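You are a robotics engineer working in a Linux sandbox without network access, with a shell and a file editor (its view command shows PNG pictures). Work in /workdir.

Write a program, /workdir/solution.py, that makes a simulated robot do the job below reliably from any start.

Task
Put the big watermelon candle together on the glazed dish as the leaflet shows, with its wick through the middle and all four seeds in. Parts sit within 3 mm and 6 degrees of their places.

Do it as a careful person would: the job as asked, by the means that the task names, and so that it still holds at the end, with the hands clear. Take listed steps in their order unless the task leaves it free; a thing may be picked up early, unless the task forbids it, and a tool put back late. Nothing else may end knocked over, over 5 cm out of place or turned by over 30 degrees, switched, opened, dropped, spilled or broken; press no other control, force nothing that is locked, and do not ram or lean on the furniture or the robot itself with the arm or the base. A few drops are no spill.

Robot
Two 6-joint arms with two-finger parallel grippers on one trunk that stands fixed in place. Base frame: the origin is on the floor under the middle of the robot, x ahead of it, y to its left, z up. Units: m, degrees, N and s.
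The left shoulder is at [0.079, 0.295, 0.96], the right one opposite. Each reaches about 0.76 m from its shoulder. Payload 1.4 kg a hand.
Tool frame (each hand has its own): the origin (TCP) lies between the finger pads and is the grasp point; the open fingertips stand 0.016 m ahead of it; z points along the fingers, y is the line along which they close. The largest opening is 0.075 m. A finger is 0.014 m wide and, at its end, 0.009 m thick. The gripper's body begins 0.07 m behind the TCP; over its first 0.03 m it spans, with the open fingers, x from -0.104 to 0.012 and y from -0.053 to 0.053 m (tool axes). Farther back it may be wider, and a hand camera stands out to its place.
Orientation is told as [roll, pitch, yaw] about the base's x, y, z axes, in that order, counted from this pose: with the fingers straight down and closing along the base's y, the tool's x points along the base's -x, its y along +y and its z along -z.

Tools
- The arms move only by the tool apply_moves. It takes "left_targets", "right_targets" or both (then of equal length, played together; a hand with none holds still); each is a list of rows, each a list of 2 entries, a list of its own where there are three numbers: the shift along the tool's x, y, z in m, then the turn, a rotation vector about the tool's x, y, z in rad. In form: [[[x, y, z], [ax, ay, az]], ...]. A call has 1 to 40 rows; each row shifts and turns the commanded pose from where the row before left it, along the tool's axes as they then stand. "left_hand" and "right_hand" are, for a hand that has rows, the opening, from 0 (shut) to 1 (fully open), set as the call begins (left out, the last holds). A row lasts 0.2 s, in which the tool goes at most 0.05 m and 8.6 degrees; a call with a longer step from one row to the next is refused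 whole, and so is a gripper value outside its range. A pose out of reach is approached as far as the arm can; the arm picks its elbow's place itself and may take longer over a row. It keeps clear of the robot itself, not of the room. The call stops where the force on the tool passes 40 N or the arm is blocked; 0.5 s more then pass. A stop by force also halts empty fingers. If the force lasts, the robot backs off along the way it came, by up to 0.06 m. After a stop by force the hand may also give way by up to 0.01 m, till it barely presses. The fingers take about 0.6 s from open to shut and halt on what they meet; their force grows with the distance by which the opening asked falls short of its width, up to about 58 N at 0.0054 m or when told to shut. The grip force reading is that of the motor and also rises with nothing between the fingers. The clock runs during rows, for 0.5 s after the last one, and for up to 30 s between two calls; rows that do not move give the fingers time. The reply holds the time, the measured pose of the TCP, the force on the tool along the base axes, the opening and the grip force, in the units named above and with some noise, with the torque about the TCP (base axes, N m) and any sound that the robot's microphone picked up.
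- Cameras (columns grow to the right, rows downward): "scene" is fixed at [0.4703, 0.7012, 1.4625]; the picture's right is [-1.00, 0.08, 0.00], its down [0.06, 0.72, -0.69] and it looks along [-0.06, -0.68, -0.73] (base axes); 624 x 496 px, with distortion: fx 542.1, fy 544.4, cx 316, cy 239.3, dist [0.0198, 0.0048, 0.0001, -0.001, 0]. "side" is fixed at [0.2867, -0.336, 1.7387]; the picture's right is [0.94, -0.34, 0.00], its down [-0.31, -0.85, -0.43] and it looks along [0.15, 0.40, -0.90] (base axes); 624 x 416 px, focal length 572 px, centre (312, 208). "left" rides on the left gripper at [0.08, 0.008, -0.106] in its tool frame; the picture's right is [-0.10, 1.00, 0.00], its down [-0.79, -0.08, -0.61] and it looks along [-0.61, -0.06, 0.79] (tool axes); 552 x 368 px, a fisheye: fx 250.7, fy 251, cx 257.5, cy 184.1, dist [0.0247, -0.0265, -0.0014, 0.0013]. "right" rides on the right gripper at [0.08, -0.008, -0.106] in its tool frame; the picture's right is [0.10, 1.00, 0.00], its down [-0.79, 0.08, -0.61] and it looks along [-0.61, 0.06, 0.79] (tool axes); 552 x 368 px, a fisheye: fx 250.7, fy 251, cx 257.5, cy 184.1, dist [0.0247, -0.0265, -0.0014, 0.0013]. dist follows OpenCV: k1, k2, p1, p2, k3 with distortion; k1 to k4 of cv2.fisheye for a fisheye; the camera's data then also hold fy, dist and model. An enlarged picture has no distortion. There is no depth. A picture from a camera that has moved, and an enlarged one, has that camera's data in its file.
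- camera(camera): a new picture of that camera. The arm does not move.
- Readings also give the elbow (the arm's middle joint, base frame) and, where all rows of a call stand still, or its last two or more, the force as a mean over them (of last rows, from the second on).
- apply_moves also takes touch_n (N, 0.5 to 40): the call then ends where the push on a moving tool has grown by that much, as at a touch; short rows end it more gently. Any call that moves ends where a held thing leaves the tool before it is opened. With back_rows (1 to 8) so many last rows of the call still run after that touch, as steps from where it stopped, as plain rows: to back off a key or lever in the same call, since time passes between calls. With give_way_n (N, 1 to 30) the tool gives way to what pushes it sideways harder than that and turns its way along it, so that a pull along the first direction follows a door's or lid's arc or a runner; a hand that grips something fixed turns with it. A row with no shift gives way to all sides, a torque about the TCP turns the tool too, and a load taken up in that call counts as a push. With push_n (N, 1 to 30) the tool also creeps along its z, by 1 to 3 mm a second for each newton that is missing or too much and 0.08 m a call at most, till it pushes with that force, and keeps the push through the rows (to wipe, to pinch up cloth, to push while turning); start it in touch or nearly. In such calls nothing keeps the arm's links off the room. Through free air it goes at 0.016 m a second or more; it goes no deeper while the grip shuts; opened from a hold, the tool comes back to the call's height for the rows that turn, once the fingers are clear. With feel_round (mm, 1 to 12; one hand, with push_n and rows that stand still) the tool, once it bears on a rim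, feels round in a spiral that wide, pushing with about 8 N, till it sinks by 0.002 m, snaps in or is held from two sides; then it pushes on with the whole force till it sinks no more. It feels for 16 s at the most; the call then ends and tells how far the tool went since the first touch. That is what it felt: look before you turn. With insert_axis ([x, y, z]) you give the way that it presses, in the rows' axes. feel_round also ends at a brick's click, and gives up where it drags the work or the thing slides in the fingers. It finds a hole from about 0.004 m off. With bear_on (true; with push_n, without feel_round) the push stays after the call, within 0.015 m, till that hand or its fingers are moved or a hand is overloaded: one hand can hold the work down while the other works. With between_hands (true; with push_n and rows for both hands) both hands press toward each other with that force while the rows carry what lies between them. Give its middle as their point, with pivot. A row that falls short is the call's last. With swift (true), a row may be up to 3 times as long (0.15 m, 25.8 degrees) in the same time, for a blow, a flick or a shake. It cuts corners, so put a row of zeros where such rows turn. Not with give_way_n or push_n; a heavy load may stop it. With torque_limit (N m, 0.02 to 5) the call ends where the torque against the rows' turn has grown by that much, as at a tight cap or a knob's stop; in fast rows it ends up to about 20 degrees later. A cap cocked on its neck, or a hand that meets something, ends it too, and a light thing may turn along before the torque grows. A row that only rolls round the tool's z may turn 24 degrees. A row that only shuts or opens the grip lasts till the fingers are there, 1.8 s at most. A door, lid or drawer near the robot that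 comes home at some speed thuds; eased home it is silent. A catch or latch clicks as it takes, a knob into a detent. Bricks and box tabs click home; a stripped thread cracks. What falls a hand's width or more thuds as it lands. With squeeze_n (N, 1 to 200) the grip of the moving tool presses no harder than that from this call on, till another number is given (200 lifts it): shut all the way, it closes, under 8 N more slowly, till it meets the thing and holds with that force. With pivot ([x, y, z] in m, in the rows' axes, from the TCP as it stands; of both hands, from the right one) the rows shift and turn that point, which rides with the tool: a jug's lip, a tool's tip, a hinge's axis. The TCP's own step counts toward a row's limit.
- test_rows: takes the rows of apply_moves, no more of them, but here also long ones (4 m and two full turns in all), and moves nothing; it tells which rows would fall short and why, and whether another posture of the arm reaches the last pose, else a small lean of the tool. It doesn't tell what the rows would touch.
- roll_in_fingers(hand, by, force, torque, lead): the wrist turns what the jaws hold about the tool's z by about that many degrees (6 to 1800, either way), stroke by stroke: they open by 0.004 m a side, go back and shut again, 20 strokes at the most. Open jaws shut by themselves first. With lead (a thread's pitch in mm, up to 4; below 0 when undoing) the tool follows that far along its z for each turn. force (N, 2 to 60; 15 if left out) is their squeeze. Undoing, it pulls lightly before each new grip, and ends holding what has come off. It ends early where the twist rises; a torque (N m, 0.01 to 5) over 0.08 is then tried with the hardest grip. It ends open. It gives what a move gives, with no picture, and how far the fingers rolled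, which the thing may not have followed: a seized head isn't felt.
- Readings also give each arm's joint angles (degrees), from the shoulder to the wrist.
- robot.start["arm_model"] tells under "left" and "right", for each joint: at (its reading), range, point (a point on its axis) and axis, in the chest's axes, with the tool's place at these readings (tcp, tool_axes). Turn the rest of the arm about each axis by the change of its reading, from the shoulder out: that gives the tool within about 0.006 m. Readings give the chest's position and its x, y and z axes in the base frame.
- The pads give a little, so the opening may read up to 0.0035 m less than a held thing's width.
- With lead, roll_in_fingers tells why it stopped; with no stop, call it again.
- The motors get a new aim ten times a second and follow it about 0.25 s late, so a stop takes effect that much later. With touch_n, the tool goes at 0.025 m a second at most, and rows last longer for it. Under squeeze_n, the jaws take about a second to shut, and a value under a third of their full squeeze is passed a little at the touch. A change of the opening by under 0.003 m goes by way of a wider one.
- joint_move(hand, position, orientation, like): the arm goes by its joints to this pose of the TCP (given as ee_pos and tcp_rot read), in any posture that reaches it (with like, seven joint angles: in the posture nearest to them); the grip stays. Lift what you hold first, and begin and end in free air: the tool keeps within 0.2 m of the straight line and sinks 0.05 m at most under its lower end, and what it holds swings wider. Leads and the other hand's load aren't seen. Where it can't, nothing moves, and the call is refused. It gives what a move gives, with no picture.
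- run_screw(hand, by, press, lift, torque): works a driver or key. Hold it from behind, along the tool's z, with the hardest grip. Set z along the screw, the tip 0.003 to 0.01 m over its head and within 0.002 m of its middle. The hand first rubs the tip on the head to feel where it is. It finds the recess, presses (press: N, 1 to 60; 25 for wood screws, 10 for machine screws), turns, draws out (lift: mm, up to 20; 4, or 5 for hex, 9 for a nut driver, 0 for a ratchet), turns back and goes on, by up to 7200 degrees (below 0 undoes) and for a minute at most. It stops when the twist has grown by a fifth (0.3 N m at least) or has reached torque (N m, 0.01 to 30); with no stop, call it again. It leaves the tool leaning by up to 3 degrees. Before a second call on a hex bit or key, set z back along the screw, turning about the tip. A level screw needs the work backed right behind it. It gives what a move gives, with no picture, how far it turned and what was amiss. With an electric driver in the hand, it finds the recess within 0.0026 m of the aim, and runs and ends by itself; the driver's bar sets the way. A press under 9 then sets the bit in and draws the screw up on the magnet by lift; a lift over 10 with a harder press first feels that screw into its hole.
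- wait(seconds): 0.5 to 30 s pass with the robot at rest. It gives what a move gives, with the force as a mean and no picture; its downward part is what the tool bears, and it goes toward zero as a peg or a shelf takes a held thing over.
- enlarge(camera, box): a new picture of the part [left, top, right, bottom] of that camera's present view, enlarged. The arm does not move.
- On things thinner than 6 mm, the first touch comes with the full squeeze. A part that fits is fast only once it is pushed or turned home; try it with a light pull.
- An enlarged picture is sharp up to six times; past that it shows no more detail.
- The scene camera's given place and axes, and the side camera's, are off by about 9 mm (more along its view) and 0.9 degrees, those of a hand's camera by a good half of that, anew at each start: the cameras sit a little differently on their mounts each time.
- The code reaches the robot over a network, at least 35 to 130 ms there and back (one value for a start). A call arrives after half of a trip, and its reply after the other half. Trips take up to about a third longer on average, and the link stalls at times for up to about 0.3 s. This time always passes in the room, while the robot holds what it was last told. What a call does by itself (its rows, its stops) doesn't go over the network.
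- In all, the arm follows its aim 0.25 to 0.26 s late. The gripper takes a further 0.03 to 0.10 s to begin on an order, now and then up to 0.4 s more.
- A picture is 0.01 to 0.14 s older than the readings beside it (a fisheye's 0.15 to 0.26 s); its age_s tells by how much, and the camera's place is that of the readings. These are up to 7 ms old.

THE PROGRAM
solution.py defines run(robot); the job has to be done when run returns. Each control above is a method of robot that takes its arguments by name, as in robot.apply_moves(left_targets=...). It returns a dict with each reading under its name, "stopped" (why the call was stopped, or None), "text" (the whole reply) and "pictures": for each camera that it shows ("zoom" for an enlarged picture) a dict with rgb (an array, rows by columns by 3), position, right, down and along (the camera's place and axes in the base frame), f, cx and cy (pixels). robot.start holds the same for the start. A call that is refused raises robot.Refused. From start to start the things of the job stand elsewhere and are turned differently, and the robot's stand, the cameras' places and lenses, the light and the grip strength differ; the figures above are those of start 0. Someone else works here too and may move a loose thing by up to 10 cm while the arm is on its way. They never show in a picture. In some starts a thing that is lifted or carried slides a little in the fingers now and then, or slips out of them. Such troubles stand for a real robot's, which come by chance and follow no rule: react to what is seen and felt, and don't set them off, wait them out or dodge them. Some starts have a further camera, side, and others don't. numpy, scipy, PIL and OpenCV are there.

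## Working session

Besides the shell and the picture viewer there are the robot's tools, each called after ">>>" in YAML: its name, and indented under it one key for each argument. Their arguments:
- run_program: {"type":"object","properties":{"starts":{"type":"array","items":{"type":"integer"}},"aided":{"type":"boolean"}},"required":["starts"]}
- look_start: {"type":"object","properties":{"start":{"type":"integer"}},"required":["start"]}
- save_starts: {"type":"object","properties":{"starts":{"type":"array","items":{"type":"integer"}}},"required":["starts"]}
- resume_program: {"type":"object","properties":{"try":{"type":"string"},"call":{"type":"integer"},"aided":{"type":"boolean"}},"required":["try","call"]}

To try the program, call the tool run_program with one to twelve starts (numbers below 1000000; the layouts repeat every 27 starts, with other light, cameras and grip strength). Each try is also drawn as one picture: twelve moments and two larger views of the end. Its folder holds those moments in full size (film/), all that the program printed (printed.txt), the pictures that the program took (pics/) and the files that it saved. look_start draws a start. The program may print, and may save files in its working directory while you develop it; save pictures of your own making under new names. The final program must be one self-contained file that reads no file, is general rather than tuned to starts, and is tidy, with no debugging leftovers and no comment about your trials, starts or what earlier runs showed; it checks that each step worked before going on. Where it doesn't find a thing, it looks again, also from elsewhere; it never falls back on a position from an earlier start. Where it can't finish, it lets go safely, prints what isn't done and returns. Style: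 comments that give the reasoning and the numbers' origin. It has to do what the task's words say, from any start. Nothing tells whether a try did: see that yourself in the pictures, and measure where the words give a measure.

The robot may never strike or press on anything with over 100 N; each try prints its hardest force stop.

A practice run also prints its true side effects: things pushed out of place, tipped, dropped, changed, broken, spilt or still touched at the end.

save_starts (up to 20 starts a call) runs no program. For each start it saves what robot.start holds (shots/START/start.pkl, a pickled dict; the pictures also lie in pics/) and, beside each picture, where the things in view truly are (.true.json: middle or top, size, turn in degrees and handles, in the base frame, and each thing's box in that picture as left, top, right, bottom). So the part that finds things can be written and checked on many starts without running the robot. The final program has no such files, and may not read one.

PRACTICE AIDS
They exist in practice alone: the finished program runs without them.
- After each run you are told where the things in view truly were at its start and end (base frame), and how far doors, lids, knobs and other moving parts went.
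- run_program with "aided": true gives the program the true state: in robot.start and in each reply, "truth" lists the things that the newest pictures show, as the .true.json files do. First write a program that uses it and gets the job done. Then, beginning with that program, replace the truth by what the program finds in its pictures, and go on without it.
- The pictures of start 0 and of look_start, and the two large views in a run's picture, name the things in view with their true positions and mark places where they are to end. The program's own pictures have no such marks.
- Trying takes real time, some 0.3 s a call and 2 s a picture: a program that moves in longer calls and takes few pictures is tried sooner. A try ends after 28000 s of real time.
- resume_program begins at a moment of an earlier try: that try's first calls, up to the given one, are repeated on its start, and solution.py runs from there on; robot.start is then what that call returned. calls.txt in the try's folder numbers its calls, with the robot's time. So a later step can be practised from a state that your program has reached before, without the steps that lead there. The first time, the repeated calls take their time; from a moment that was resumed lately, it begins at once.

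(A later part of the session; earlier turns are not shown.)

```bash
cd /workdir && cat src/i_hands.py
```

```text
# ---------------------------------------------------------------------------------------------
# Taking and putting
# ---------------------------------------------------------------------------------------------

PADS = shift(z=12.5 * MM)  # where the pads bear on a part
SQUEEZE = {RIND: 25, PITH: 25, WICK: 10, HEART: 25, SEED: 30}
# How far off its aim a part may land, in mm. The heart's funnel will centre the wick.
LANDING = {RIND: 0.9, PITH: 0.9, WICK: 2.0, HEART: 0.9}


class Hands:
    def __init__(self, room, arms, eyes):
        self.room, self.arms, self.eyes = room, arms, eyes

    def go(self, arm, goal):
        """Takes an arm to a pose in free air; the other arm first gets out of its way."""
        for other in self.arms:
            if other is not arm:
                self.park(other)
        self._travel(arm, goal)

    def park(self, arm):
        if not is_parked(arm):
            self._travel(arm, PARKING[arm.hand])

    def _travel(self, arm, goal):
        for q in Planner(self.room, self.arms, arm.held).route(arm, goal, arm.opening):
            arm.glide(q)

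    def look(self, arm):
        """A wide picture. It renews the calibration here, and shows if anything has been moved."""
        picture = arm.look()
        self.eyes.take_bearings(arm, picture, arm.links)
        for part in self.room.parts[1:]:
            if part.base is None and not part.lost and self.eyes.is_gone(part, picture):
                part.lost = True
        return picture

    def views(self, point, distance, count, *tried):
        """Brings a hand's camera to look at the point from one side after another."""
        for arm, tool in Planner(self.room, self.arms).viewpoints(point, distance, count, tried):
            if arm.opening < MAX_OPENING - 5 * MM:
                arm.open_to(MAX_OPENING)
            self.go(arm, tool)
            yield arm

    # Taking

    def _refit(self, part, picture, spread, reach):
        """Measures again a part that is at rest."""
        fit = self.eyes.fit_again(part, picture, spread, reach)
        if fit.support < 0.55:
            part.checked = False
            raise Trouble(f"the {part.shape.name} is not where it was seen")
        return fit

    def _close_in(self, part, hold):
        """Brings the open fingers round a part, aiming by pictures from over it and from there."""
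        arm, eyes = hold.arm, self.eyes
        rise = part.top + HOVER - lowest_tip(part.pose @ hold.grip)
        self.go(arm, raised(part.pose @ hold.grip, rise))
        self.look(arm)
        for other in self.room.parts:
            if other.lost:
                raise Trouble(f"the {other.shape.name} is no longer where it was")
        # From so low a hand, the board may hide too much of the part to measure it better.
        in_view = eyes.share_in_view(part, arm.camera) > 0.45
        if in_view:
            fit = self._refit(part, arm.zoom(part.solid, 8 * MM), eyes.at_rest(part, 4), 5 * MM)
            part.pose = fit.pose
        if Planner(self.room, self.arms, part).clearance(arm, part.pose @ hold.grip, hold.opening) < -1.5 * MM:
            raise Trouble(f"the fingers have no room round the {part.shape.name} as it is now seen")
        arm.settle(raised(part.pose @ hold.grip, rise), TIPS, within(3, 8, 3))
        arm.settle(part.pose @ hold.grip, TIPS, within(2.2, 1.5, 2.5))
        if in_view:
            doubt = fit.covariance + np.diag(spread_of(0.6, 0.3, 0.2) ** 2)  # as the hand has moved
            part.pose = self._refit(part, arm.zoom(part.solid, 6 * MM), doubt, 2.5 * MM).pose
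            arm.settle(part.pose @ hold.grip, TIPS, within(2.7, 1.8, 3))
        tool = part.pose @ hold.grip
        if lowest_tip(tool) < self.room.level_at(tool[:3, 3]) + 2.5 * MM:
            # A lying seed's tip is only a millimetre high, so the fingers feel for the ground.
            arm.sink(0.8 * DEG) or arm.sink(0.8 * DEG)

    def take(self, part, hold):
        arm = hold.arm
        arm.take_aim()
        arm.open_to(hold.opening)
        self._close_in(part, hold)
        arm.open_to(0, SQUEEZE[part.shape])
        # The pads give by up to 3.5 mm.
        if not max(0.4 * MM, hold.width - 4.5 * MM) < arm.opening < hold.width + 3 * MM:
            part.checked = False
            raise Trouble(f"the fingers shut to {arm.opening / MM:.1f} mm on the {part.shape.name}")
        # The pads centre and square the part; along them it stays as it was seen.
        off = gap(PADS, inverse(arm.tool) @ part.pose @ hold.grip @ PADS) * [1, 0, 1, 0, 1, 0]
        arm.held, arm.in_hand = part, nudged(PADS, off) @ inverse(hold.grip @ PADS)
        arm.empty_below = max(0.3 * MM, 0.4 * arm.opening)
        # Straight up till it is out of whatever it stood in.
        around = [other.top for other in self.room.round_about(part, DISH, RIND, PITH, WICK, HEART)]
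        part.base = None
        arm.rise(max(0.02, max(around, default=0) + 0.01 - part.solid[:, 2].min()))
        if hold.exact:
            self._check_held(arm, arm.zoom(carry(arm.tool @ arm.in_hand, part.shape.solid), 8 * MM), True)

    def _check_held(self, arm, picture, just_taken=False):
        """Measures how the part lies in the fingers, in which it may slide and swing."""
        part = arm.held
        part.pose = arm.tool @ arm.in_hand
        if part.shape is SEED:
            part.pose = shift(*self._seed_slide(part, picture, just_taken)) @ part.pose
        else:
            part.pose = self._fit_held(arm, picture)
        arm.in_hand = inverse(arm.tool) @ part.pose

    def _seed_slide(self, seed, picture, just_taken):
        """A seed is taken up to a millimetre off the aim, and from then on can only slide down."""
        seen = self.eyes.seed_shift(seed, picture)
        if seen is None:
            return np.zeros(3)
        if length(seen) > (1.5 if just_taken else 0.8) * MM and seen[2] < 0:
            return -UP * length(seen) / max(0.4, -unit(seen)[2])
        if length(seen) > 2.5 * MM:
            raise Trouble("the seed sits askew in the fingers")
        return seen * just_taken

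    def _fit_held(self, arm, picture):
        part = arm.held
        # It slides along the pads and swings about them, a rim also across them. The wick's
        # little disc tells its distance too poorly to show a slide.
        pads = arm.tool @ PADS
        slide = 0.1 * MM if part.shape is WICK else 1.5 * MM
        spread = covariance_along(pads, [slide, 0.5 * MM, slide, 2.5 * DEG, 3 * DEG, 1.5 * DEG])
        lever = np.eye(6)
        lever[:3, 3:] = np.cross(np.eye(3), part.pose[:3, 3] - pads[:3, 3]).T
        spread = lever @ spread @ lever.T
        fit = self.eyes.fit(part, picture, spread, 4 * MM)
        if fit.support < 0.7:  # it may have slid much farther than it usually does
            wide = self.eyes.fit(part, picture, 16 * spread, 10 * MM)
            fit = wide if wide.support > max(0.65, fit.support + 0.05) else fit
        if fit.support < 0.4:
            raise Trouble(f"the {part.shape.name} is not in the fingers as it was")
        return fit.pose

    # Putting

    def _line_up(self, arm, end, height, base, seat):
        """Holds the part over its seat on the base, and gives where one picture shows that to be."""
        part, foot = arm.held, arm.in_hand[:3, 3]
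        arm.settle(raised(end, height) @ inverse(arm.in_hand), foot, within(2.5, 3, 2.5))
        part.pose = arm.tool @ arm.in_hand
        picture = arm.zoom(np.vstack([part.solid, base.solid]), 3 * MM)
        self._check_held(arm, picture)
        end = self._refit(base, picture, self.eyes.at_rest(base, 3), 4 * MM).pose @ seat
        if part.shape is not SEED:
            arm.settle(raised(end, height) @ inverse(arm.in_hand), foot, within(1.2, 3, 2))
        return end

    @staticmethod
    def _swing_in(arm, end):
        """Sets a seed well into its pocket, to drop the rest; gives how far over the end it is.

        The pocket has less play than the joints scatter. So the seed is first brought, by as
        many steps as it takes, onto the arc along which the shoulder alone will swing it in.
        """
        def height():
            return gap(end, arm.tool @ arm.in_hand)[2]

        # The arc is slanted. It crosses the pocket's axis where the chamfers end, 1.7 mm down,
        # and is begun 4 mm over the heart.
        q = arm.joints(raised(end, 4.8 * MM) @ inverse(arm.in_hand))
        way = jacobian(lambda q: arm.calibration.tool(q) @ arm.in_hand, q)[:3, 1]
        arm.settle(arm.calibration.tool(q + 5.7 * MM / way[2] * SHOULDER), arm.in_hand[:3, 3],
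                   within(0.55, 2.2, 2.5, way), tries=16)
        for _ in range(2):
            if height() > 3.3 * MM:
                arm.sink(max(arm.RUN_UP, (2.0 * MM - height()) / way[2]))
        return height()

    @staticmethod
    def _lower(arm, end, allowed):
        """Lowers the part till it bears; gives how far over the end it then is.

        The forces read are too rough to feel so light a touch. But the joints are soft: when the
        part bears, the hand stays behind its command. The last two millimetres are left to the
        shoulder alone, as other joints would go on after the touch and drag the part.
        """
        def miss(turn=0.0):
            return gap(end, arm.calibration.tool(arm.links + turn * SHOULDER) @ arm.in_hand)[:3]

        def reaches(goal):
            arm.step(goal, arm.in_hand[:3, 3], within(0.5, 1.5, 1.5), free=False)
            return gap(goal, arm.tool)[2] < 6 * MM

        goal = end @ inverse(arm.in_hand)
        for height in np.array([40, 12]) * MM:
            if miss()[2] > height + 8 * MM and not reaches(raised(goal, height)):
                return miss()[2]
        for tries_left in (3, 2, 1, 0):
            if not reaches(arm.calibration.tool(arm.joints(goal) - 0.3 * DEG * SHOULDER)):
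                return miss()[2]
            way = miss(DEG) - miss()
            landing = miss() - way * miss()[2] / way[2]
            if not tries_left or length(landing) < allowed * (1.6 - 0.2 * tries_left):
                break
            reaches(raised(goal, 10 * MM))  # the joints scatter, so another go may land better
        for _ in range(4):
            if arm.sink():
                break
        return miss()[2]

    def put(self, arm, end, rise, base):
        """Puts the part into the candle, coming down by the rise."""
        part, seat = arm.held, inverse(base.pose) @ end
        self.go(arm, raised(end, rise) @ inverse(arm.in_hand))
        for _ in range(3):
            end = self._line_up(arm, end, rise, base, seat)
            # Whatever a part can catch on is 5 mm or more over its seat; the wick may have slid.
            short = (self._swing_in(arm, end) if part.shape is SEED
                     else self._lower(arm, end, LANDING[part.shape] * MM))
            print("  short", round(short / MM, 1), gap(end, arm.tool @ arm.in_hand) / spread_of(1, 1, 1))
            if short < (12 if part.shape is WICK else 3.7) * MM:
                part.base = base
                self.let_go(arm, base.pose @ seat)
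                return
            arm.rise(rise - short)
        raise Trouble(f"the {part.shape.name} stops {short / MM:.0f} mm short of its place")

    def put_down(self, arm, end):
        part = arm.held
        self.go(arm, raised(end, HOVER) @ inverse(arm.in_hand))
        arm.settle(raised(end, HOVER) @ inverse(arm.in_hand), arm.in_hand[:3, 3], within(4, 4, 2.5))
        self._lower(arm, end, 5 * MM)
        self.let_go(arm, end)

    def let_go(self, arm, pose):
        part, arm.held = arm.held, None
        part.pose, part.checked = pose, False
        self.withdraw(arm, part.top)

    def withdraw(self, arm, top):
        """Opens the fingers a little, and rises till they are over the height."""
        arm.open_to(arm.opening + 2 * LET_GO + 1 * MM)
        for _ in range(3):
            if lowest_tip(arm.tool) < top + HOVER / 2:
                arm.rise(top + HOVER - lowest_tip(arm.tool))
```

```bash
cd /workdir && cat src/e_room.py src/f_planner.py
```

```text
# ---------------------------------------------------------------------------------------------
# What stands where
# ---------------------------------------------------------------------------------------------

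PARKING = {hand: shift(0.28, 0.38 * side, 1.0) @ tool_turn(0, 8 * DEG) for hand, side in SIDE.items()}


class Part:
    def __init__(self, shape, pose):
        self.shape, self.pose = shape, pose
        self.base = None      # the part that it sits on, once it is in the candle
        self.checked = False  # whether the pose has been measured, not only spotted
        self.lost = False     # whether it is no longer at the pose
        self.pockets_known = False

    @property
    def solid(self):
        return carry(self.pose, self.shape.solid)

    @property
    def middle(self):
        return carry(self.pose, self.shape.middle)

    @property
    def top(self):
        return self.solid[:, 2].max()

    def is_in(self, other):
        return self.base is not None and (self.base is other or self.base.is_in(other))

    def is_under(self, other):
        """Whether the other part's middle is within this one's girth."""
        return length(other.middle[:2] - self.middle[:2]) < self.shape.radius

    def posts(self):
        """Upright cylinders that cover it: x, y, radius and top."""
        shape = self.shape
        radius = 2 * MM if shape is WICK else shape.radius
        if self.lost:  # anywhere within the 10 cm by which it may have been moved
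            return [(*self.middle[:2], radius + 0.1, BOARD_TOP + max(shape.height, 2 * radius))]
        if is_upright(self.pose):
            return [(*carry(self.pose, [0, 0, shape.height])[:2], radius, self.top)]
        axis = carry(self.pose, np.linspace([0, 0, 0], [0, 0, shape.height], 7))
        return [(x, y, radius, min(z + radius, self.top)) for x, y, z in axis]


def is_upright(pose):
    """A part across the board's edge leans by some degrees; one that has fallen, by far more."""
    return tilt_of(pose) < 15 * DEG


def beyond(sideways, upward):
    """The distance to a block, from those to its side and its top; below zero inside."""
    return (np.hypot(np.maximum(sideways, 0), np.maximum(upward, 0))
            + np.minimum(np.maximum(sideways, upward), 0))


class Room:
    def __init__(self, board):
        self.board = board                            # the middle of the board's top
        self.leaflet = shift(*board + [LEAFLET_FOOT, 0, TABLE_TOP - BOARD_TOP])  # its foot's line
        self.dish = Part(DISH, shift(*board + DISH_ON_BOARD))
        self.parts = [self.dish]

    def level_at(self, points):
        """The height of the board or the table under the points."""
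        on_board = (np.abs(points[..., :2] - self.board[:2]) < BOARD_HALF).all(-1)
        return np.where(on_board, BOARD_TOP, TABLE_TOP)

    def can_stand_at(self, point, play):
        """Whether the ground is at the point's height somewhere within the play round it."""
        near = point + box((-play, play), (-play, play), (0,))
        return (np.abs(self.level_at(near) - point[2]) < 4 * MM).any()

    def posts(self, but=None, lost=True):
        return np.array([post for part in self.parts if part is not but and (lost or not part.lost)
                         for post in part.posts()])

    def round_about(self, part, *shapes):
        """The other parts of these shapes within whose girth this one is."""
        return [other for other in self.parts if other is not part and not other.lost
                and other.shape in shapes and other.is_under(part)]

    def off_rack(self, points):
        corners = RACK_SOLID[:, :2] + self.board[:2]
        return np.maximum(corners.min(0) - points[..., :2], points[..., :2] - corners.max(0)).max(-1)

    def board_before(self, point, eye):
        """The piece of the board that may hide a point beside it from the eye, if there is one."""
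        point, eye = point[:2] - self.board[:2], eye[:2] - self.board[:2]
        if not ((np.abs(point) > BOARD_HALF) & (eye * np.sign(point) < BOARD_HALF)).any():
            return []
        xs, ys = np.clip(point + [[-0.04], [0.04]], -BOARD_HALF, BOARD_HALF).T
        return [box(xs, ys, (0,)) + self.board]

    def bright_lines(self):
        """Solids round the furniture's edges that shine like a wick."""
        (x, y), thin = BOARD_HALF, np.array([-2.5, 2.5]) * MM
        rim = [box(side * x + thin, (low, low + y / 2), thin) for side in (1, -1)
               for low in np.arange(-2, 2) * y / 2]
        rim += [box((-x, x), side * y + thin, thin) for side in (1, -1)]
        foot = [box((-LEAFLET_LIP, 0.002), (low, low + 0.14), (0, 0.008)) for low in np.arange(-2, 2) * 0.14]
        return ([solid + self.board for solid in rim + [RACK_SOLID]]
                + [carry(self.leaflet, solid) for solid in foot])

    def clearance(self, points, posts):
        """Each point's distance to the furniture and the posts."""
        local, z = points - self.board, points[:, 2]
        x, y, up = carry(inverse(self.leaflet), points).T
        off_leaflet = np.maximum(up * math.cos(LEAFLET_SLOPE)
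                                 - (x + LEAFLET_LIP) * math.sin(LEAFLET_SLOPE),
                                 np.abs(y) - LEAFLET_HALF)
        off_posts = beyond(length(points[:, None, :2] - posts[:, :2]) - posts[:, 2],
                           z[:, None] - posts[:, 3])
        return np.minimum.reduce([
            z - TABLE_TOP, beyond((np.abs(local[:, :2]) - BOARD_HALF).max(1), local[:, 2]),
            beyond(self.off_rack(points), local[:, 2] - RACK_SOLID[:, 2].max()), off_leaflet,
            local[:, 1] - TABLE_RIGHT, off_posts.min(1)])

    def free_places(self, part):
        """Well spread places on the board with room for the part and the fingers round it."""
        reach = part.shape.radius if is_upright(part.pose) else part.shape.height / 2 + 0.01
        limit = BOARD_HALF - reach - 0.012
        places = box(*(np.arange(-half, half, 0.012) for half in limit), (0,)) + self.board
        posts = self.posts(but=part)
        room = np.minimum((length(places[:, None, :2] - posts[:, :2]) - posts[:, 2]).min(1),
                          self.off_rack(places) + 0.01)
        places = places[room > reach + 0.024]
        far = [length(places[:, :2] - arm_root(hand)[:2]) for hand in SIDE]
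        # Some that both arms reach, and some at each arm's best distance.
        chosen = []
        for cost, count in ((np.maximum(*far), 4), (abs(far[0] - 0.38), 2), (abs(far[1] - 0.38), 2)):
            cost = cost + 0.1 * length(places - part.middle)
            for _ in range(count):
                apart = [i for i in np.argsort(cost)
                         if all(length(places[i] - other) > 0.05 for other in chosen)]
                chosen += [places[i] for i in apart[:1]]
        return chosen


# ---------------------------------------------------------------------------------------------
# Choosing holds and ways
# ---------------------------------------------------------------------------------------------

HEADINGS = np.arange(24) * 15 * DEG
PITCH_STEP, STEEPEST = 7.5 * DEG, 54 * DEG
FINGER_ROOM = 8 * MM  # between each open finger and the part
LET_GO = 4 * MM       # how far each finger opens to let go
# Nearer than this to the stand that carries the arms, or to what is on it, rows fall short.
STAND_FRONT, STAND_TOP, TRUNK_FRONT = 0.17, 0.875, 0.12
HOVER = 12 * MM       # how far the fingertips stay over a part while the camera checks it


def lowest_tip(tool):
    return carry(tool, box((-TIP_HALF_WIDTH, TIP_HALF_WIDTH), (0,), (FINGER_TIP,)))[:, 2].min()


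def standing_at(place, turn, shape):
    """The pose with this attitude in which the shape rests with its middle over the place."""
    pose = turn.copy()
    pose[:3, 3] = place - carry(turn, shape.middle) + turn[:3, 3]
    return raised(pose, place[2] - carry(pose, shape.solid)[:, 2].min())


def is_parked(arm):
    return length(gap(arm.tool, PARKING[arm.hand])[:3]) < 0.06


# A way to hold a part. The grip is the tool's pose in the part's frame; the style is the same for
# grips that differ only in their heading. Only an exact hold can take a part into the candle.
Hold = collections.namedtuple("Hold", "arm grip width opening style exact cost")


class Planner:
    """Weighs moves in the room as it stands, leaving out the part that is to be moved."""

    DETOUR = 5.0  # what putting a part down on the way costs, in the units of strain()

    def __init__(self, room, arms, part=None):
        self.room, self.arms, self.part = room, arms, part
        self.posts = room.posts(but=part)
        self.known = {}

    def clearance(self, arm, tool, opening, load=None):
        """The least distance of the gripper, and the points of its load, from anything."""
        middles, radii = gripper_balls(opening)
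        if load is not None:
            middles, radii = np.vstack([middles, load]), np.append(radii, np.zeros(len(load)))
        points = carry(tool, middles)
        other = carry(PARKING["left" if arm.hand == "right" else "right"], [-0.02, 0, -0.1])
        free = np.minimum(self.room.clearance(points, self.posts), length(points - other) - 0.15)
        q = arm.calibration.joints(tool) if tool[0, 3] < 0.4 else None
        if q is not None:  # the robot keeps clear of itself by the pose that it reads
            x, _, z = carry(tool_at(arm.hand, q), middles).T
            free = np.minimum.reduce([free, beyond(x - STAND_FRONT, z - STAND_TOP), x - TRUNK_FRONT])
        return (free - radii).min()

    @staticmethod
    def joint_strain(arm, tool):
        """Grows toward the joints' limits and a straight elbow, where leads find no room."""
        q = arm.calibration.joints(tool)
        if q is None:
            return math.inf
        margins = np.minimum(q - JOINT_LOW, JOINT_HIGH - q) / DEG - [0, 0, 12, 0, 0, 0]
        if margins.min() < 4:
            return math.inf
        return np.sum((np.maximum(0, [12, 12, 29, 12, 12, 12] - margins) / [6, 6, 9, 6, 6, 6]) ** 2)

    def strain(self, arm, tool, opening, rise):
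        """The cost of coming down by the rise to this pose; 1 is a small drawback."""
        key = (arm.hand, round(opening, 3), round(rise, 2), (np.round(tool, 4) + 0.0).tobytes())
            cost = self.joint_strain(arm, tool)
            if cost < math.inf:
                cost = max(cost, self.joint_strain(arm, raised(tool, rise + 0.005)))
            if cost < math.inf:
                # The pose itself may be tight by design; a little higher it should not be.
                tight, above = (self.clearance(arm, raised(tool, up), opening) for up in (0, 5 * MM))
                lean = math.acos(min(1.0, -tool[2, 2]))
                cost += ((max(0, 5 * MM - above) / (2 * MM)) ** 2 + (lean / (28 * DEG)) ** 2
                         if tight > 0 else math.inf)
                # What has failed once is better tried in another way.
                cost += sum(3 * math.exp(-np.sum((gap(tool, other) / spread_of(50, 80, 20)) ** 2))
                            for other in arm.mishaps)
            self.known[key] = cost

    # Holds

    @staticmethod
    def grip(heading, pitch, point, tip_height, lean=0.0):
        """The tool's pose in a part's frame with the pads on the line up from the point."""
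        tool = tool_turn(heading, pitch)
        # The fingertips lean toward the part's axis.
        tool = nudged(tool, np.append(np.zeros(3), lean * np.cross(UP, unit(point))))
        # The middle of the pad's area on the part moves to its back edge as the tool leans.
        tool[:3, 3] = point - carry(tool, [3 * MM * math.sin(pitch), 0, 12.5 * MM])
        return raised(tool, tip_height - lowest_tip(tool))

    def _grips(self, shape, pose, only_exact):
        """Grips across the part's axis: the grip, its width, its style, and its cost (0 if exact)."""
        upright = is_upright(pose)
        if upright:
            headings = HEADINGS - (bearing(pose[:, 0]) if shape.is_round else 0)
            depths = [shape.depth]
            if shape is SEED and pose[2, 3] < BOARD_TOP - 4 * MM:
                depths.append(5 * MM)  # beside the board, it stands out over that by only 7 mm
        else:  # the fingers close along the one level line across the axis
            level = np.cross(UP, pose[:3, 2]) @ pose[:3, :3]
            headings = bearing(level) + np.array([-90, 90]) * DEG
            depths = [k * shape.depth for k in (1, 2, 3) if k * shape.depth < 0.65 * shape.height]
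            depths += [12 * MM] * (shape is SEED)
        for heading, depth in itertools.product(headings, depths):
            cost = 0.0 if upright and depth == shape.depth else 1.0
            if upright and shape is SEED and abs(math.sin(heading)) > 0.1:
                # Off its flats it can be held lengthwise; askew, it tends to shoot out.
                cost = 1.0 if not 0.3 < abs(math.sin(heading)) < 0.99 else 8.0
            for notch in range(-20, 21) if not (cost and only_exact) else ():
                turn = tool_turn(heading, notch * PITCH_STEP)
                if (pose @ turn)[2, 2] < -math.cos(STEEPEST):
                    for side, (point, width) in enumerate(shape.grips(turn[:3, 1])):
                        yield (self.grip(heading, notch * PITCH_STEP, point, shape.height - depth,
                                         shape.lean), width, (notch, side), cost)

    def _rough_grips(self, shape, pose):
        """Grips at the middle of a fallen part from any side, only to bring it nearer."""
        solid = carry(pose, shape.solid)
        for heading, notch in itertools.product(HEADINGS[::2], range(7)):
            closing = tool_turn(heading, 0)[:3, 1]
            across, middle = solid @ closing, carry(pose, shape.middle)
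            if shape is not WICK and np.ptp(across) < MAX_OPENING - 12 * MM:
                middle += closing * ((across.max() + across.min()) / 2 - middle @ closing)
                tool = self.grip(heading, notch * PITCH_STEP, middle, middle[2] - 6 * MM)
                yield inverse(pose) @ tool, np.ptp(across), None, 3.0

    def holds(self, shape, pose, only_exact=False):
        """The holds that can be taken of a shape at this pose, the best first."""
        grips = list(self._grips(shape, pose, only_exact))
        if not is_upright(pose):
            grips += self._rough_grips(shape, pose)
        top, holds = carry(pose, shape.solid)[:, 2].max(), []
        for grip, width, style, cost in grips:
            tool, exact = pose @ grip, cost == 0
            if shape is SEED and exact:  # at this pitch the camera sees best how it lies in the fingers
                cost += ((style[0] * PITCH_STEP - 5 * DEG) / (15 * DEG)) ** 2
            if not is_upright(pose):
                # Low things are taken with the fingertips just over the ground.
                lift = self.room.level_at(tool[:3, 3]) + 1 * MM - lowest_tip(tool)
                if lift > 6 * MM:
                    continue
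                tool, cost = raised(tool, max(lift, 0)), cost + max(lift, 0) / (3 * MM)
            for arm in self.arms:
                # What lies beside the board may leave the fingers less room.
                for room in (FINGER_ROOM, 4.5 * MM)[:1 + int(pose[2, 3] < BOARD_TOP - 2 * MM)]:
                    opening = min(MAX_OPENING, width + 2 * room)
                    strain = self.strain(arm, tool, opening, top + HOVER - lowest_tip(tool))
                    if strain < math.inf:
                        holds.append(Hold(arm, inverse(pose) @ tool, width, opening, style, exact,
                                          cost + strain + (room < FINGER_ROOM)))
        holds.sort(key=lambda hold: hold.cost)
        if shape.is_round and is_upright(pose):  # here the headings differ in little but their cost
            seen = collections.Counter()
            holds = [hold for hold in holds if not seen.update([(hold.arm, hold.style)])
                     and seen[hold.arm, hold.style] <= 2]
        return holds

    # Transfers

    def _best(self, holds, ends, rise, weight=1.0, limit=math.inf):
        """The cheapest (cost, hold, end) of the holds and the (pose, cost) ends."""
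        best = (limit, None, None)
        for hold, (end, cost) in itertools.product(holds, ends):
            cost += hold.cost
            if cost < best[0]:
                cost += weight * self.strain(hold.arm, end @ hold.grip, hold.width + 2 * LET_GO, rise)
                if cost < best[0]:
                    best = (cost, hold, end)
        return best

    def finish(self, pose, goals, rise):
        """Straight into the candle, where strain counts double as it needs the finest aim."""
        holds = self.holds(self.part.shape, pose, only_exact=True) if is_upright(pose) else []
        return self._best(holds, goals(pose), rise, 2.0)

    def _turned(self, place, attitude):
        return [standing_at(place, spin("z", turn) @ attitude, self.part.shape) for turn in HEADINGS]

    @staticmethod
    def _tilted(pose, tilt):
        """The pose's attitude, tipped in its own upright plane till it has the tilt."""
        axis = unit(np.cross(UP, pose[:3, 2]))
        return nudged(pose, np.append(np.zeros(3), axis * (tilt - tilt_of(pose))))

    def _standing(self, pose):
        """The attitude in which the part is stood up from this pose.

        So near the ground as a seed is, the hand has room to turn by only 82 degrees; the seed
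        rights itself from 20.
        """
        return self._tilted(pose, 8 * DEG if self.part.shape is SEED and not is_upright(pose) else 0)

    def _erect(self, pose, place):
        holds = [hold for hold in self.holds(self.part.shape, pose) if hold.style]
        return self._best(holds, [(end, 0) for end in self._turned(place, self._standing(pose))], HOVER)

    def transfer(self, goals, rise):
        """The next move of the part: the hold, the pose to take it to, and if that is a goal.

        goals(pose) lists the (pose, cost) ends in the candle for the part at that pose, which are
        come down to by the rise. A part that no single hold takes there, or only a poor one, is
        first put down where it can be taken better.
        """
        shape, pose = self.part.shape, self.part.pose
        cost, hold, end = self.finish(pose, goals, rise)
        if cost < self.DETOUR + 3:
            return hold, end, True
        holds, places, ends = self.holds(shape, pose), self.room.free_places(self.part), []
        for place in places:
            onward = None
            for stop in self._turned(place, self._standing(pose)):
                if onward is None or not shape.is_round:
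                    onward = self.finish(stop, goals, rise)[0]
                # Where the candle is not reached from there either, a further stop will follow.
                ends.append((stop, self.DETOUR + min(onward, 30 + 20 * length(place - self.room.board))))
        detour = self._best([each for each in holds if each.style], ends, HOVER, limit=cost)
        if detour[1] is None and hold is None and not is_upright(pose):
            # It can't be stood up from where it is: lay it down where and how it can be.
            lying = self._tilted(pose, shape.lying_tilt(pose))
            ends = [(stop, self._erect(stop, place)[0]) for place in places[::2]
                    for stop in self._turned(place, lying)[::2]]
            detour = self._best(holds, ends, HOVER)
        if detour[1] is not None:
            return detour[1], detour[2], False
        if hold is None:
            raise Trouble(f"there is no way to take the {shape.name}")
        return hold, end, True

    def aside(self, arm):
        """Where the part in the arm's fingers is best put down, as it is or standing."""
        shape, pose = self.part.shape, arm.tool @ arm.in_hand
        hold = Hold(arm, inverse(arm.in_hand), arm.opening, arm.opening, None, False, 0.0)
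        attitudes = [(self._standing(pose), 0), (self._tilted(pose, shape.lying_tilt(pose)), 20)]
        ends = [(end, cost) for place in self.room.free_places(self.part)
                for attitude, cost in attitudes for end in self._turned(place, attitude)]
        end = self._best([hold], ends, HOVER)[2]
        if end is None:
            raise Trouble(f"there is no place to put the {shape.name} down")
        return end

    # Ways

    def viewpoints(self, point, distance, count, tried):
        """Arms and poses that look at a point from different sides, the easiest first.

        With the point on the tool's axis, the camera sees it clear of the fingers.
        """
        options = []
        leans = [(0, 0), (15, 0)] + list(itertools.product((30, 45, 60), (0, 90, -90)))
        for arm, heading, (pitch, roll) in itertools.product(self.arms, HEADINGS[::2], leans):
            tool = (shift(*point) @ tool_turn(heading, pitch * DEG) @ spin("z", roll * DEG)
                    @ shift(z=-distance))
            # A steep view sees behind things; a hand that has to lean gets it by rolling over.
            slant = math.acos(unit((tool @ arm.calibration.mount)[:3, 3] - point)[2])
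            cost = (self.strain(arm, tool, MAX_OPENING, 0) + (slant / (30 * DEG)) ** 2
                    + 4 * length(gap(arm.tool, tool) * [1, 1, 1, 0.1, 0.1, 0.1]))
            if cost < math.inf and self.clearance(arm, tool, MAX_OPENING) > 0.015:
                options.append((cost + is_parked(arm), arm, tool))
        eyes = [camera[:3, 3] for camera in tried]
        for _, arm, tool in sorted(options, key=lambda option: option[0]):
            eye = (tool @ arm.calibration.mount)[:3, 3]
            if len(eyes) < count + len(tried) and all(length(eye - other) > 0.1 for other in eyes):
                eyes.append(eye)
                yield arm, tool

    @staticmethod
    def _via(arm, tool, height, pull):
        """Joints for about this pose at a height, drawn toward the shoulder as far as is needed."""
        inward = unit((arm_root(arm.hand) - tool[:3, 3]) * [1, 1, 0])
        tool = raised(tool, max(0, height - tool[2, 3]))
        for more in np.arange(0, 0.2, 0.005):
            q = arm.calibration.joints(shift(*inward * (pull + more)) @ tool)
            if q is not None and q[2] > ELBOW_KINK + 25 * DEG:  # a straighter arm follows poorly
                return np.clip(q, JOINT_LOW + 4 * DEG, JOINT_HIGH - 4 * DEG)
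        return None

    def route(self, arm, goal, opening):
        """Joint angles to pass on the lowest way to the goal that keeps 2 cm from everything.

        Low, because a part that slips out of the fingers should not fall far.
        """
        load = None
        if arm.held:
            solid = arm.held.shape.solid
            load = carry(arm.in_hand, solid[::6 if len(solid) > 50 else 1])

        def room_along(start, end):
            shares = np.linspace(0, 1, 2 + int(np.abs(end - start).max() / (2 * DEG)))
            return min(self.clearance(arm, arm.calibration.tool(start + share * (end - start)),
                                      opening, load) for share in shares)

        def exits(q, height):
            """Where to rise to from an end of the way, coming hardly nearer to anything."""
            least = min(room_along(q, q), 0.01) - 4 * MM
            vias = [self._via(arm, arm.calibration.tool(q), height, pull) for pull in (0, 0.04, -0.04, 0.09)]
            return [via for via in vias if via is not None and room_along(via, via) > 0.02
                    and room_along(q, via) > least]

        start, end = arm.links, arm.joints(goal)
        if room_along(start, end) > (3 * MM if np.abs(end - start).max() < 3 * DEG else 0.025):
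            return [end]
        for height in np.arange(min(arm.tool[2, 3], goal[2, 3]) + 0.015, 1.06, 0.015):
            for vias in itertools.product(exits(start, height)[:2], exits(end, height)[:2]):
                if room_along(*vias) > 0.02:
                    return [q for q, near in zip(vias, (start, end))
                            if np.abs(q - near).max() > 0.5 * DEG] + [end]
        raise Trouble(f"there is no free way for the {arm.hand} arm")
```

```bash
cd /workdir && cat src/d_arm.py src/g_spot.py
```

```text
# ---------------------------------------------------------------------------------------------
# An arm: its true pose from its readings, and moves that make up for its joints' friction
# ---------------------------------------------------------------------------------------------

class Calibration:
    """Learns from pictures of the board how an arm's true pose differs from the one read.

    The unknowns are the six joints' zeros, the shoulder's pose, the tool's pose on the wrist,
    and how much each joint sags as it turns. USUAL and SPREAD are their means and standard
    deviations on this kind of robot.
    """

    UNITS = np.array([DEG] * 6 + ([MM] * 3 + [DEG] * 3) * 2 + [0.01] * 6)
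    USUAL = UNITS * [0, 0, 0.5, 0, 0, 0, 0, 0, -7.6, 0, -0.95, 0, -1.1, 0, -4.5, 0, -0.15, 0,
                     -0.12, 0, -0.68, -0.77, -1.06, 0]
    SPREAD = UNITS * [1, 1, 1, 2.8, 2.8, 3.2, 18, 18, 6, 0.4, 0.5, 0.2, 0.8, 0.8, 0.6, 0.15, 0.15,
                      0.2, 0.2, 0.3, 0.3, 0.3, 0.3, 0.2]
    USUAL_JOINTS = np.array([0, 0.6, 1.3, 1.0, 0, 0])  # the sag is counted from here
    LEFT_OVER = np.array([0.45 * MM] * 3 + [0.08 * DEG] * 3)  # what the unknowns don't explain

    def __init__(self, hand, mount):
        self.hand, self.mount = hand, mount
        self.sights = []
        self.errors, self.covariance = self.USUAL, np.diag(self.SPREAD ** 2)
        self.terms = self._terms(self.errors)

    def _terms(self, errors):
        root = shift(*arm_root(self.hand))
        return (errors[:6] - errors[18:] * self.USUAL_JOINTS, 1 + errors[18:],
                root @ offset(errors[6:12]) @ inverse(root), offset(errors[12:18]))

    def tool(self, q, errors=None):
        zeros, gains, shoulder, wrist = self.terms if errors is None else self._terms(errors)
        return shoulder @ tool_at(self.hand, q * gains + zeros) @ wrist

    def joints(self, tool):
        zeros, gains, shoulder, wrist = self.terms
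        q = joints_for(self.hand, inverse(shoulder) @ tool @ inverse(wrist))
        return None if q is None else (q - zeros) / gains

    def _linear(self, q):
        """How the camera's pose goes with the unknowns, and its covariance beyond them."""
        slopes = jacobian(lambda errors: self.tool(q, errors) @ self.mount, self.errors)
        lever = np.eye(6)
        lever[:3, 3:] = np.cross(np.eye(3), self.tool(q)[:3, :3] @ self.mount[:3, 3]).T
        return slopes, lever @ np.diag(self.LEFT_OVER ** 2) @ lever.T

    def doubt(self, q):
        """The covariance of the camera's pose at these readings."""
        slopes, noise = self._linear(q)
        return slopes @ self.covariance @ slopes.T + noise

    def add(self, q, camera, information):
        """Takes in that the camera was seen to be at this pose; odd sights come to count less."""
        self.sights.append((q, camera, information))
        linear = [self._linear(sight[0]) for sight in self.sights]
        for round_no in range(3):
            weight = np.diag(self.SPREAD ** -2)
            pull = weight @ (self.USUAL - self.errors)
            for (q, camera, information), (slopes, noise) in zip(self.sights, linear):
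                miss = gap(self.tool(q) @ self.mount, camera)
                trust = information @ np.linalg.inv(np.eye(6) + noise @ information)
                if round_no:
                    trust = trust / (1 + miss @ trust @ miss / 30)
                weight = weight + slopes.T @ trust @ slopes
                pull = pull + slopes.T @ trust @ miss
            self.covariance = np.linalg.inv(weight)
            self.errors = self.errors + self.covariance @ pull
            self.terms = self._terms(self.errors)


def within(across, height, turn, way=UP):
    """A tolerance, as the matrix that measures a miss in it; the height is counted along the way."""
    slant = np.eye(6)
    slant[:2, 2] = -way[:2] / way[2]
    return slant / spread_of(across, height, turn)[:, None]


class Arm:
    # A joint moves only while its command leads it by so much, upward or downward (friction
    # over stiffness), and then comes to rest with this scatter.
    LEADS = np.array([[0.55, 1.55, 0.9, 1.15, 1.05, 0.85],
                      [-0.55, -2.05, -1.2, -1.3, -1.1, -0.85]]) * DEG
    # The shoulder's grow with its load: by so much for each metre that the hand is past 0.4 m.
    SHOULDER_LEADS = np.array([2.6, -4.3]) * DEG
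    SCATTER = np.array([0.1, 0.14, 0.15, 0.18, 0.1, 0.1]) * DEG
    RUN_UP = 0.7 * DEG  # over less than this, a joint either sticks or jumps too far
    BACKLASH = np.array([0.03, 0.0, 0.0, 0.07, 0.06, 0.04]) * DEG  # to either side
    JOINT_SETS = [list(joints) for count in range(1, 7)
                  for joints in itertools.combinations(range(6), count)]

    def __init__(self, robot, hand):
        self.robot, self.hand = robot, hand
        self.aim = self._read_tool(robot.start)  # the commanded pose, from which rows go on
        self.q = self._read_joints(robot.start)  # the motors' angles
        self.links = self.q                      # the same less the backlash
        self.leads = self.LEADS.copy()
        self.opening = robot.start[hand + "_gripper_width"]
        self.angles = robot.start[hand + "_joint angles"]
        self.lens = robot.start["pictures"][hand]
        self.calibration = Calibration(hand, inverse(self.aim) @ camera_pose(self.lens))
        self.grey = np.full(3, 135.0)  # the board's colour in this camera
        self.held, self.in_hand = None, None  # the part held, and its pose in the tool's frame
        self.empty_below = 0.0                # the opening that tells that the part is gone
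        self.mishaps = []                     # where the tool was when steps failed

    def _read_tool(self, reply):
        pose = shift(*reply[self.hand + "_ee_pos"])
        pose[:3, :3] = Rotation.from_euler("xyz", reply[self.hand + "_tcp_rot"], True).as_matrix()
        return pose @ FINGERS_DOWN

    def _read_joints(self, reply):
        """The joints' readings, good to 0.035 degrees, refined by the tool's, good to 0.06 mm."""
        side, read = SIDE[self.hand], np.delete(reply[self.hand + "_joint angles"], 2)  # a dummy
        q = (read - [0, 0, 0, 0, 90, 0]) * [-side, 1, 1, 1, side, side] * DEG
        noise = spread_of(0.06, 0.06, 0.035)
        slopes = jacobian(lambda q: tool_at(self.hand, q), q) / noise[:, None]
        miss = gap(tool_at(self.hand, q), self._read_tool(reply)) / noise
        return q + np.linalg.solve(slopes.T @ slopes + np.eye(6) / noise[3] ** 2, slopes.T @ miss)

    @property
    def tool(self):
        return self.calibration.tool(self.links)

    @property
    def camera(self):
        return self.tool @ self.calibration.mount

    # Moving

    def _call(self, rows, **options):
        try:
            reply = self.robot.apply_moves(**{self.hand + "_targets": rows}, **options)
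        except self.robot.Refused as refusal:
            raise Trouble(f"a move of the {self.hand} arm was refused: {refusal}") from refusal
        self._take(reply)

    def _take(self, reply):
        self.angles = reply[self.hand + "_joint angles"]
        self.q = self._read_joints(reply)
        self.links = np.clip(self.links, self.q - self.BACKLASH, self.q + self.BACKLASH)
        self.opening = reply[self.hand + "_gripper_width"]
        stopped = reply["stopped"] or "out of reach" in reply["text"] and "out of reach"
        if stopped:
            self.aim = self._read_tool(reply)  # after a stop, rows go on from near the tool
        if self.held and (self.opening < self.empty_below or "left the tool" in reply["text"]):
            part = self.drop()
            raise Trouble(f"the {part.shape.name} slipped out of the fingers")
        if stopped:
            raise Trouble(f"the {self.hand} arm was stopped: {stopped}")

    def drop(self):
        """Notes that the part has left the fingers and is somewhere below."""
        part, self.held = self.held, None
        part.pose, part.lost = self.tool @ self.in_hand, True
        return part

    def _command(self, commands):
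        """Sends joint commands as rows, within the limits of a row and of a call."""
        poses = [self.aim]
        for q in commands:
            last, pose = poses[-1], tool_at(self.hand, q)
            step = gap(last, pose)
            count = 1 + int(max(length(step[:3]) / 0.048, length(step[3:]) / (8.3 * DEG)))
            poses += [nudged(last, step * k / count) for k in range(1, count + 1)]
        for first in range(1, len(poses), 40):
            rows = []
            for pose in poses[first:first + 40]:
                # Rounded here as the robot would, so that both keep the same aim.
                step = np.round(gap(np.eye(4), inverse(self.aim) @ pose), 4)
                self.aim = self.aim @ offset(step)
                rows.append([step[:3].tolist(), step[3:].tolist()])
            self._call(rows)

    def _lead(self, q, way):
        """How far the command has to be ahead at q for the joints to turn that way, or to rest."""
        leads = self.leads.copy()
        hand = carry(tool_at(self.hand, q), [-0.03, 0, -0.12]) - arm_root(self.hand)
        leads[:, 1] += self.SHOULDER_LEADS * (length(hand[:2]) - 0.4)
        return leads.mean(0) + way * (leads[0] - leads[1]) / 2

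    def _leg(self, start, end, shares):
        """Commands from start to end that lead every joint the way that it turns."""
        way = np.sign(end - start) * (np.abs(end - start) > 1e-5)
        return [q + self._lead(q, way) for q in start + np.outer([0, *shares, 1], end - start)]

    def _land(self, commands, start, end, learning):
        """Lets the arm catch up and takes the lead off. The miss tells what the leads now are."""
        self._command(commands + [commands[-1], end + self._lead(end, 0)])
        for joint in np.flatnonzero(np.abs(end - start) > 0.9 * self.RUN_UP):
            miss = np.clip(end[joint] - self.q[joint], -0.6 * DEG, 0.6 * DEG)
            shares = np.roll([1, 0.4], int(end[joint] < start[joint]))  # less for the other way
            self.leads[:, joint] += learning[joint] * miss * shares
        self.leads = np.clip(self.leads, self.LEADS - 1 * DEG, self.LEADS + 1 * DEG)

    def take_aim(self):
        """Sets the command anew, as the aim kept here drifts from the robot's over many rows."""
        pose = tool_at(self.hand, self.q)
        angles = Rotation.from_matrix((pose @ FINGERS_DOWN)[:3, :3]).as_euler("xyz", True)
        order = {"ee_pos": pose[:3, 3].round(4).tolist(), "tcp_rot": angles.round(1).tolist()}
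        try:
            reply = self.robot.joint_move(hand=self.hand, position=order["ee_pos"],
                                          orientation=order["tcp_rot"], like=self.angles)
        except self.robot.Refused:
            return
        self.aim = self._read_tool({f"{self.hand}_{name}": value for name, value in order.items()})
        self._take(reply)

    def glide(self, end):
        """A move by the joints at some 0.13 m or 28 degrees a second, eased at both ends."""
        start = self.q
        step = gap(tool_at(self.hand, start), tool_at(self.hand, end))
        count = 3 + int(max(length(step[:3]) / 0.026, np.abs(end - start).max() / (5.5 * DEG),
                            length(step[3:]) / (5.5 * DEG)))
        speeds = np.minimum(1.0, np.minimum(0.4 * np.arange(1, count + 1),
                                            0.15 * 2.5 ** np.arange(count)[::-1]))
        self._land(self._leg(start, end, np.cumsum(speeds) / speeds.sum()), start, end, np.full(6, 0.15))
        if self.miss(self.calibration.tool(end), TIPS, within(25, 25, 5)) > 1:  # ten times the usual
            raise Trouble(f"the {self.hand} arm does not follow its command")

    def joints(self, goal):
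        q = self.calibration.joints(goal)
        if q is None or (q < JOINT_LOW).any() or (q > JOINT_HIGH).any():
            raise Trouble(f"the {self.hand} arm does not reach")
        return q

    def miss(self, goal, point, tolerance):
        """How far a point of the tool, and its turn, are off the goal, in tolerances."""
        return length(tolerance @ gap(self.tool @ shift(*point), goal @ shift(*point)))

    def step(self, goal, point, tolerance, free=True):
        """A short, straight move with the joints that promise the least miss.

        Each joint that moves adds its scatter, so those with little to mend are left at rest.
        In free air, a joint with only a little to do first goes back for a run-up.
        """
        wanted = self.joints(goal) - self.links
        slopes = jacobian(lambda q: self.calibration.tool(q) @ shift(*point), self.links + wanted)
        lifts, slopes = slopes[2], tolerance @ slopes
        scatter = (self.SCATTER * length(slopes.T)) ** 2
        best, turns = math.inf, None
        for joints in self.JOINT_SETS:
            these = np.linalg.lstsq(slopes[:, joints], slopes @ wanted, rcond=None)[0]
            left = np.sum((slopes[:, joints] @ these - slopes @ wanted) ** 2) + scatter[joints].sum()
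            if left < best:
                best, turns = left, np.zeros(6)
                turns[joints] = these
        short = (turns != 0) & (np.abs(turns) < self.RUN_UP) & free
        # A run-up that changes the height starts from above.
        way = np.where(short & (np.abs(lifts) > 0.12), -np.sign(lifts), np.sign(turns))
        end = np.where(turns != 0, self.links + turns + way * self.BACKLASH, self.q)
        start = np.where(short, end - way * self.RUN_UP, self.q)
        commands = self._leg(self.q, start, [1]) if short.any() else []
        if short.any():
            self.links = np.where(short, start, self.links)
        # Joints land best when they slow down to under a degree a second.
        left, farthest = [0.0], max(np.abs(end - start).max(), 1e-6)
        while left[0] < farthest:
            left.insert(0, left[0] + np.clip(0.35 * left[0], 0.16 * DEG, 1.5 * DEG))
        commands += self._leg(start, end, 1 - np.array(left[1:]) / farthest)
        # On the way down among things, the shoulder's miss may come from a touch.
        self._land(commands, start, end, 0.35 * np.array([1, free or turns[1] < 0, 1, 1, 1, 1]))

    def settle(self, goal, point, tolerance, tries=7):
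        """Steps toward the goal till the miss is within the tolerance, eased with each try."""
        for done in range(tries):
            if self.miss(goal, point, tolerance) < 1 + 0.7 * done / tries:
                return
            self.step(goal, point, tolerance)
        if self.miss(goal, point, tolerance) > 2.5:
            raise Trouble(f"the {self.hand} arm does not come to its aim")

    def rise(self, height):
        """Straight up from among things, so without run-ups."""
        self.step(raised(self.tool, height), TIPS, within(0.7, 4, 2), free=False)

    def sink(self, angle=1.1 * DEG):
        """Turns the shoulder alone; tells if the hand is borne. A degree presses with some 3 N."""
        start, end = self.q, self.q + angle * SHOULDER
        shares = np.linspace(0, 1, 2 + int(angle / (0.16 * DEG)))[1:-1]
        self._land(self._leg(start, end, shares), start, end, np.zeros(6))
        return self.q[1] - start[1] < 0.36 * angle

    def open_to(self, width, squeeze=200.0):
        still = [[0.0] * 3, [0.0] * 3]
        self._call([still] * 3, squeeze_n=squeeze,
                   **{self.hand + "_hand": min(1.0, width / MAX_OPENING)})

    # Seeing

    def _picture(self, data, masked=True):
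        solids = gripper_solids(self.opening) if masked else []
        return Picture(data, self.camera, self.grey).without(
            [carry(self.tool, solid) for solid in solids], 0.6 * MM)

    def look(self):
        return self._picture(self.robot.camera(camera=self.hand)["pictures"][self.hand])

    def zoom(self, points, margin, masked=True):
        """An enlarged picture of a square of the view that takes in the points."""
        view = Picture(self.lens, self.camera, self.grey)
        pixels = np.clip(view.pixels(points), 0, view.size)
        low, high = pixels.min(0), pixels.max(0)
        side = (high - low).max() + 2 * margin * view.scale_at(np.mean(points, 0))
        side = int(np.clip(side, 92, 360))  # at 92 pixels it is enlarged the full six times
        corner = np.clip((low + high - side) / 2, 0, view.size - side).astype(int)
        reply = self.robot.enlarge(camera=self.hand, box=corner.tolist() + (corner + side).tolist())
        return self._picture(reply["pictures"]["zoom"], masked)

# ---------------------------------------------------------------------------------------------
# Spotting things in wide pictures
# ---------------------------------------------------------------------------------------------

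# How a thing shows on a level at some height (mm): its material fills a disc or ring (radii in
# mm), and not the rings beside that. 'usual' is the contrast that it has in good pictures.
Mark = collections.namedtuple("Mark", "material height ring beside usual")
MARKS = {
    DISH: [Mark("teal", 15, (0, 75), [(90, 117)], 0.8)],
    RIND: [Mark("green", 22, (0, 36), [(52, 68)], 0.7)],
    HEART: [Mark("red", 27, (0, 24), [(36, 48)], 0.7)],
    PITH: [Mark("pale", 48, (31, 36), [(20, 28), (39, 47)], 0.2),  # its rim
           Mark("pale", 30, (0, 26), [(44, 60)], 0.3)],            # fallen
    WICK: [Mark("steel", 1, (4, 8), [(0, 2), (11, 15)], 0.12)],    # its disc round the dark collar
    SEED: [Mark("dark", 9, (0, 4.5), [(11, 16)], 0.6)],
}
FALLEN_DISC = [Mark(material, 8, (0, 3.5), [(9, 14)], 0.3) for material in ("dark", "pale")]
FAINT = 0.25  # of the usual contrast: below this a mark is not worth a closer look


def level_grid(xs, ys, height, cell):
    x, y = np.meshgrid(np.arange(*xs, cell), np.arange(*ys, cell), indexing="ij")
    return np.stack([x, y, np.full_like(x, height)], -1)


def ring_mean(values, weights, inner, outer):
    """The weighted mean over a ring round each cell (radii in cells), and the share weighed."""
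    steps = np.arange(-int(outer), int(outer) + 1)
    radius = np.hypot(steps[:, None], steps)
    kernel = ((radius >= inner) & (radius <= outer)).astype(np.float32)
    total, share = (cv2.filter2D(image.astype(np.float32), -1, kernel / kernel.sum(),
                                 borderType=cv2.BORDER_CONSTANT)
                    for image in (values * weights, weights))
    return total / np.maximum(share, 1e-3), share


def votes(pictures, mark, grid):
    """How well the pictures agree that the mark is at each place; 1 is as well as usual."""
    cell = (grid[1, 0, 0] - grid[0, 0, 0]) / MM
    total, weight = 0.0, 0.15  # a place that is hardly seen gets few votes
    for picture in pictures:
        pixels = picture.pixels(grid)
        match, seen = tone(sample(picture.colours, pixels), mark.material), picture.sees(pixels)
        (within, share), *beside = (ring_mean(match, seen, *np.divide(radii, cell))
                                    for radii in [mark.ring] + mark.beside)
        contrast = (within - np.max([mean for mean, _ in beside], 0)) / mark.usual
        # Near and steep views count most.
        ray = grid - picture.eye
        share = ramp(share, 0.3, 0.8) * (ray[..., 2] / length(ray)) ** 2 * 0.3 / length(ray)
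        total, weight = total + share * np.clip(contrast, -0.2, 1.3), weight + share
    return total / weight


def spot_dish(picture):
    """Roughly where a picture shows the dish, anywhere in front of the robot."""
    mark = MARKS[DISH][0]
    grid = level_grid((0.12, 0.72), (-0.40, 0.45), BOARD_TOP + mark.height * MM, 4 * MM)
    score = votes([picture], mark, grid)
    return grid.reshape(-1, 3)[score.argmax()] if score.max() > 0.4 else None


def spot(room, pictures, mark, count):
    """The best (score, place on the ground) for a mark, apart from what is known to be there."""
    cell = float(np.clip(mark.ring[1] / 12, 1.2, 3.0)) * MM
    grid = room.board + level_grid((TABLE_NEAR - 0.01, LEAFLET_FOOT + 0.04),
                                   (TABLE_RIGHT, TABLE_LEFT), 0, cell)
    grid[..., 2] = room.level_at(grid) + mark.height * MM
    score, found = votes(pictures, mark, grid), []
    places, score = grid[score > FAINT], score[score > FAINT]
    # Nothing lies inside the furniture; this also leaves out the drawings on the leaflet.
    score[room.clearance(places, room.posts(lost=False)) < min(0.3 * mark.height, 3) * MM] = 0
    if mark.material == "dark":  # the rack's holes are dark even with no seed in them
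        score[room.off_rack(places) < 0] -= 0.35
    while len(found) < count and score.max(initial=0) > FAINT:
        best = places[score.argmax()]
        found.append((score.max(), best - mark.height * MM * UP))
        score[length(places - best) < mark.beside[-1][0] * 1.2 * MM] = 0
    return found


def fallen_wicks(room, place):
    """The poses in which a wick comes to rest that tips over with its disc at the place."""
    heading, tilt = np.meshgrid(np.arange(0, 360, 3) * DEG, np.arange(15, 110, 1.5) * DEG, indexing="ij")
    axes = np.stack([np.sin(tilt) * np.cos(heading), np.sin(tilt) * np.sin(heading), np.cos(tilt)], -1)
    feet = place + WICK.DISC * np.sin(tilt)[..., None] * UP
    points = feet[:, :, None] + np.linspace(0.018, WICK.height, 6)[:, None] * axes[:, :, None]
    room_left = room.clearance(points.reshape(-1, 3), room.posts(lost=False)).reshape(points.shape[:-1])
    touch = (room_left.min(-1) < WICK.STICK + 0.5 * MM).argmax(1)
    return np.array([shift(*feet[i, j]) @ spin("z", heading[i, j]) @ spin("y", tilt[i, j])
                     for i, j in enumerate(touch)])


def stick_votes(pictures, poses):
    """Lit from above, a fallen wick is a thin line that is brighter than both its sides."""
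    points = poses[:, None, :3, 3] + np.linspace(0.010, 0.064, 19)[:, None] * poses[:, None, :3, 2]
    total, weight = 0.0, 15.0
    for picture in pictures:
        level, pixels = np.log(picture.colours[..., 1] + 0.1), picture.pixels(points)
        across = unit(pixels[:, -1] - pixels[:, 0])[:, None, ::-1] * [1, -1]
        across *= 2.5 + 2 * MM * picture.scale_at(points[0, 0])
        # The brightest pixel nearby is taken, as the poses are only rough.
        line = sample(cv2.dilate(level, np.ones((3, 3))), pixels) - np.maximum(
            sample(level, pixels + across), sample(level, pixels - across))
        seen = picture.sees(pixels)
        total, weight = total + (np.clip(line / 0.15, -1, 1) * seen).sum(1), weight + seen.sum(1)
    return total / weight


def candidates(room, pictures, shape):
    """Rough poses at which the pictures may show a loose part of this shape, the best first."""
    solids = [part.solid for part in room.parts if part is not room.dish and not part.lost]
    pictures = [picture.without(solids) for picture in pictures]
    found = [(score, shift(*place)) for mark in MARKS[shape]
             for score, place in spot(room, pictures, mark, 6 if shape is SEED else 2)]
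    if shape is WICK and all(score < 0.65 for score, _ in found):
        lines = [picture.without(room.bright_lines()) for picture in pictures]
        for score, place in (each for mark in FALLEN_DISC for each in spot(room, pictures, mark, 6)):
            poses = fallen_wicks(room, place)
            scores = stick_votes(lines, poses) * min(1.0, score + 0.3)
            found.append((0.8 * scores.max(), poses[scores.argmax()]))
    return [pose for score, pose in sorted(found, key=lambda pair: -pair[0]) if score > FAINT]
```

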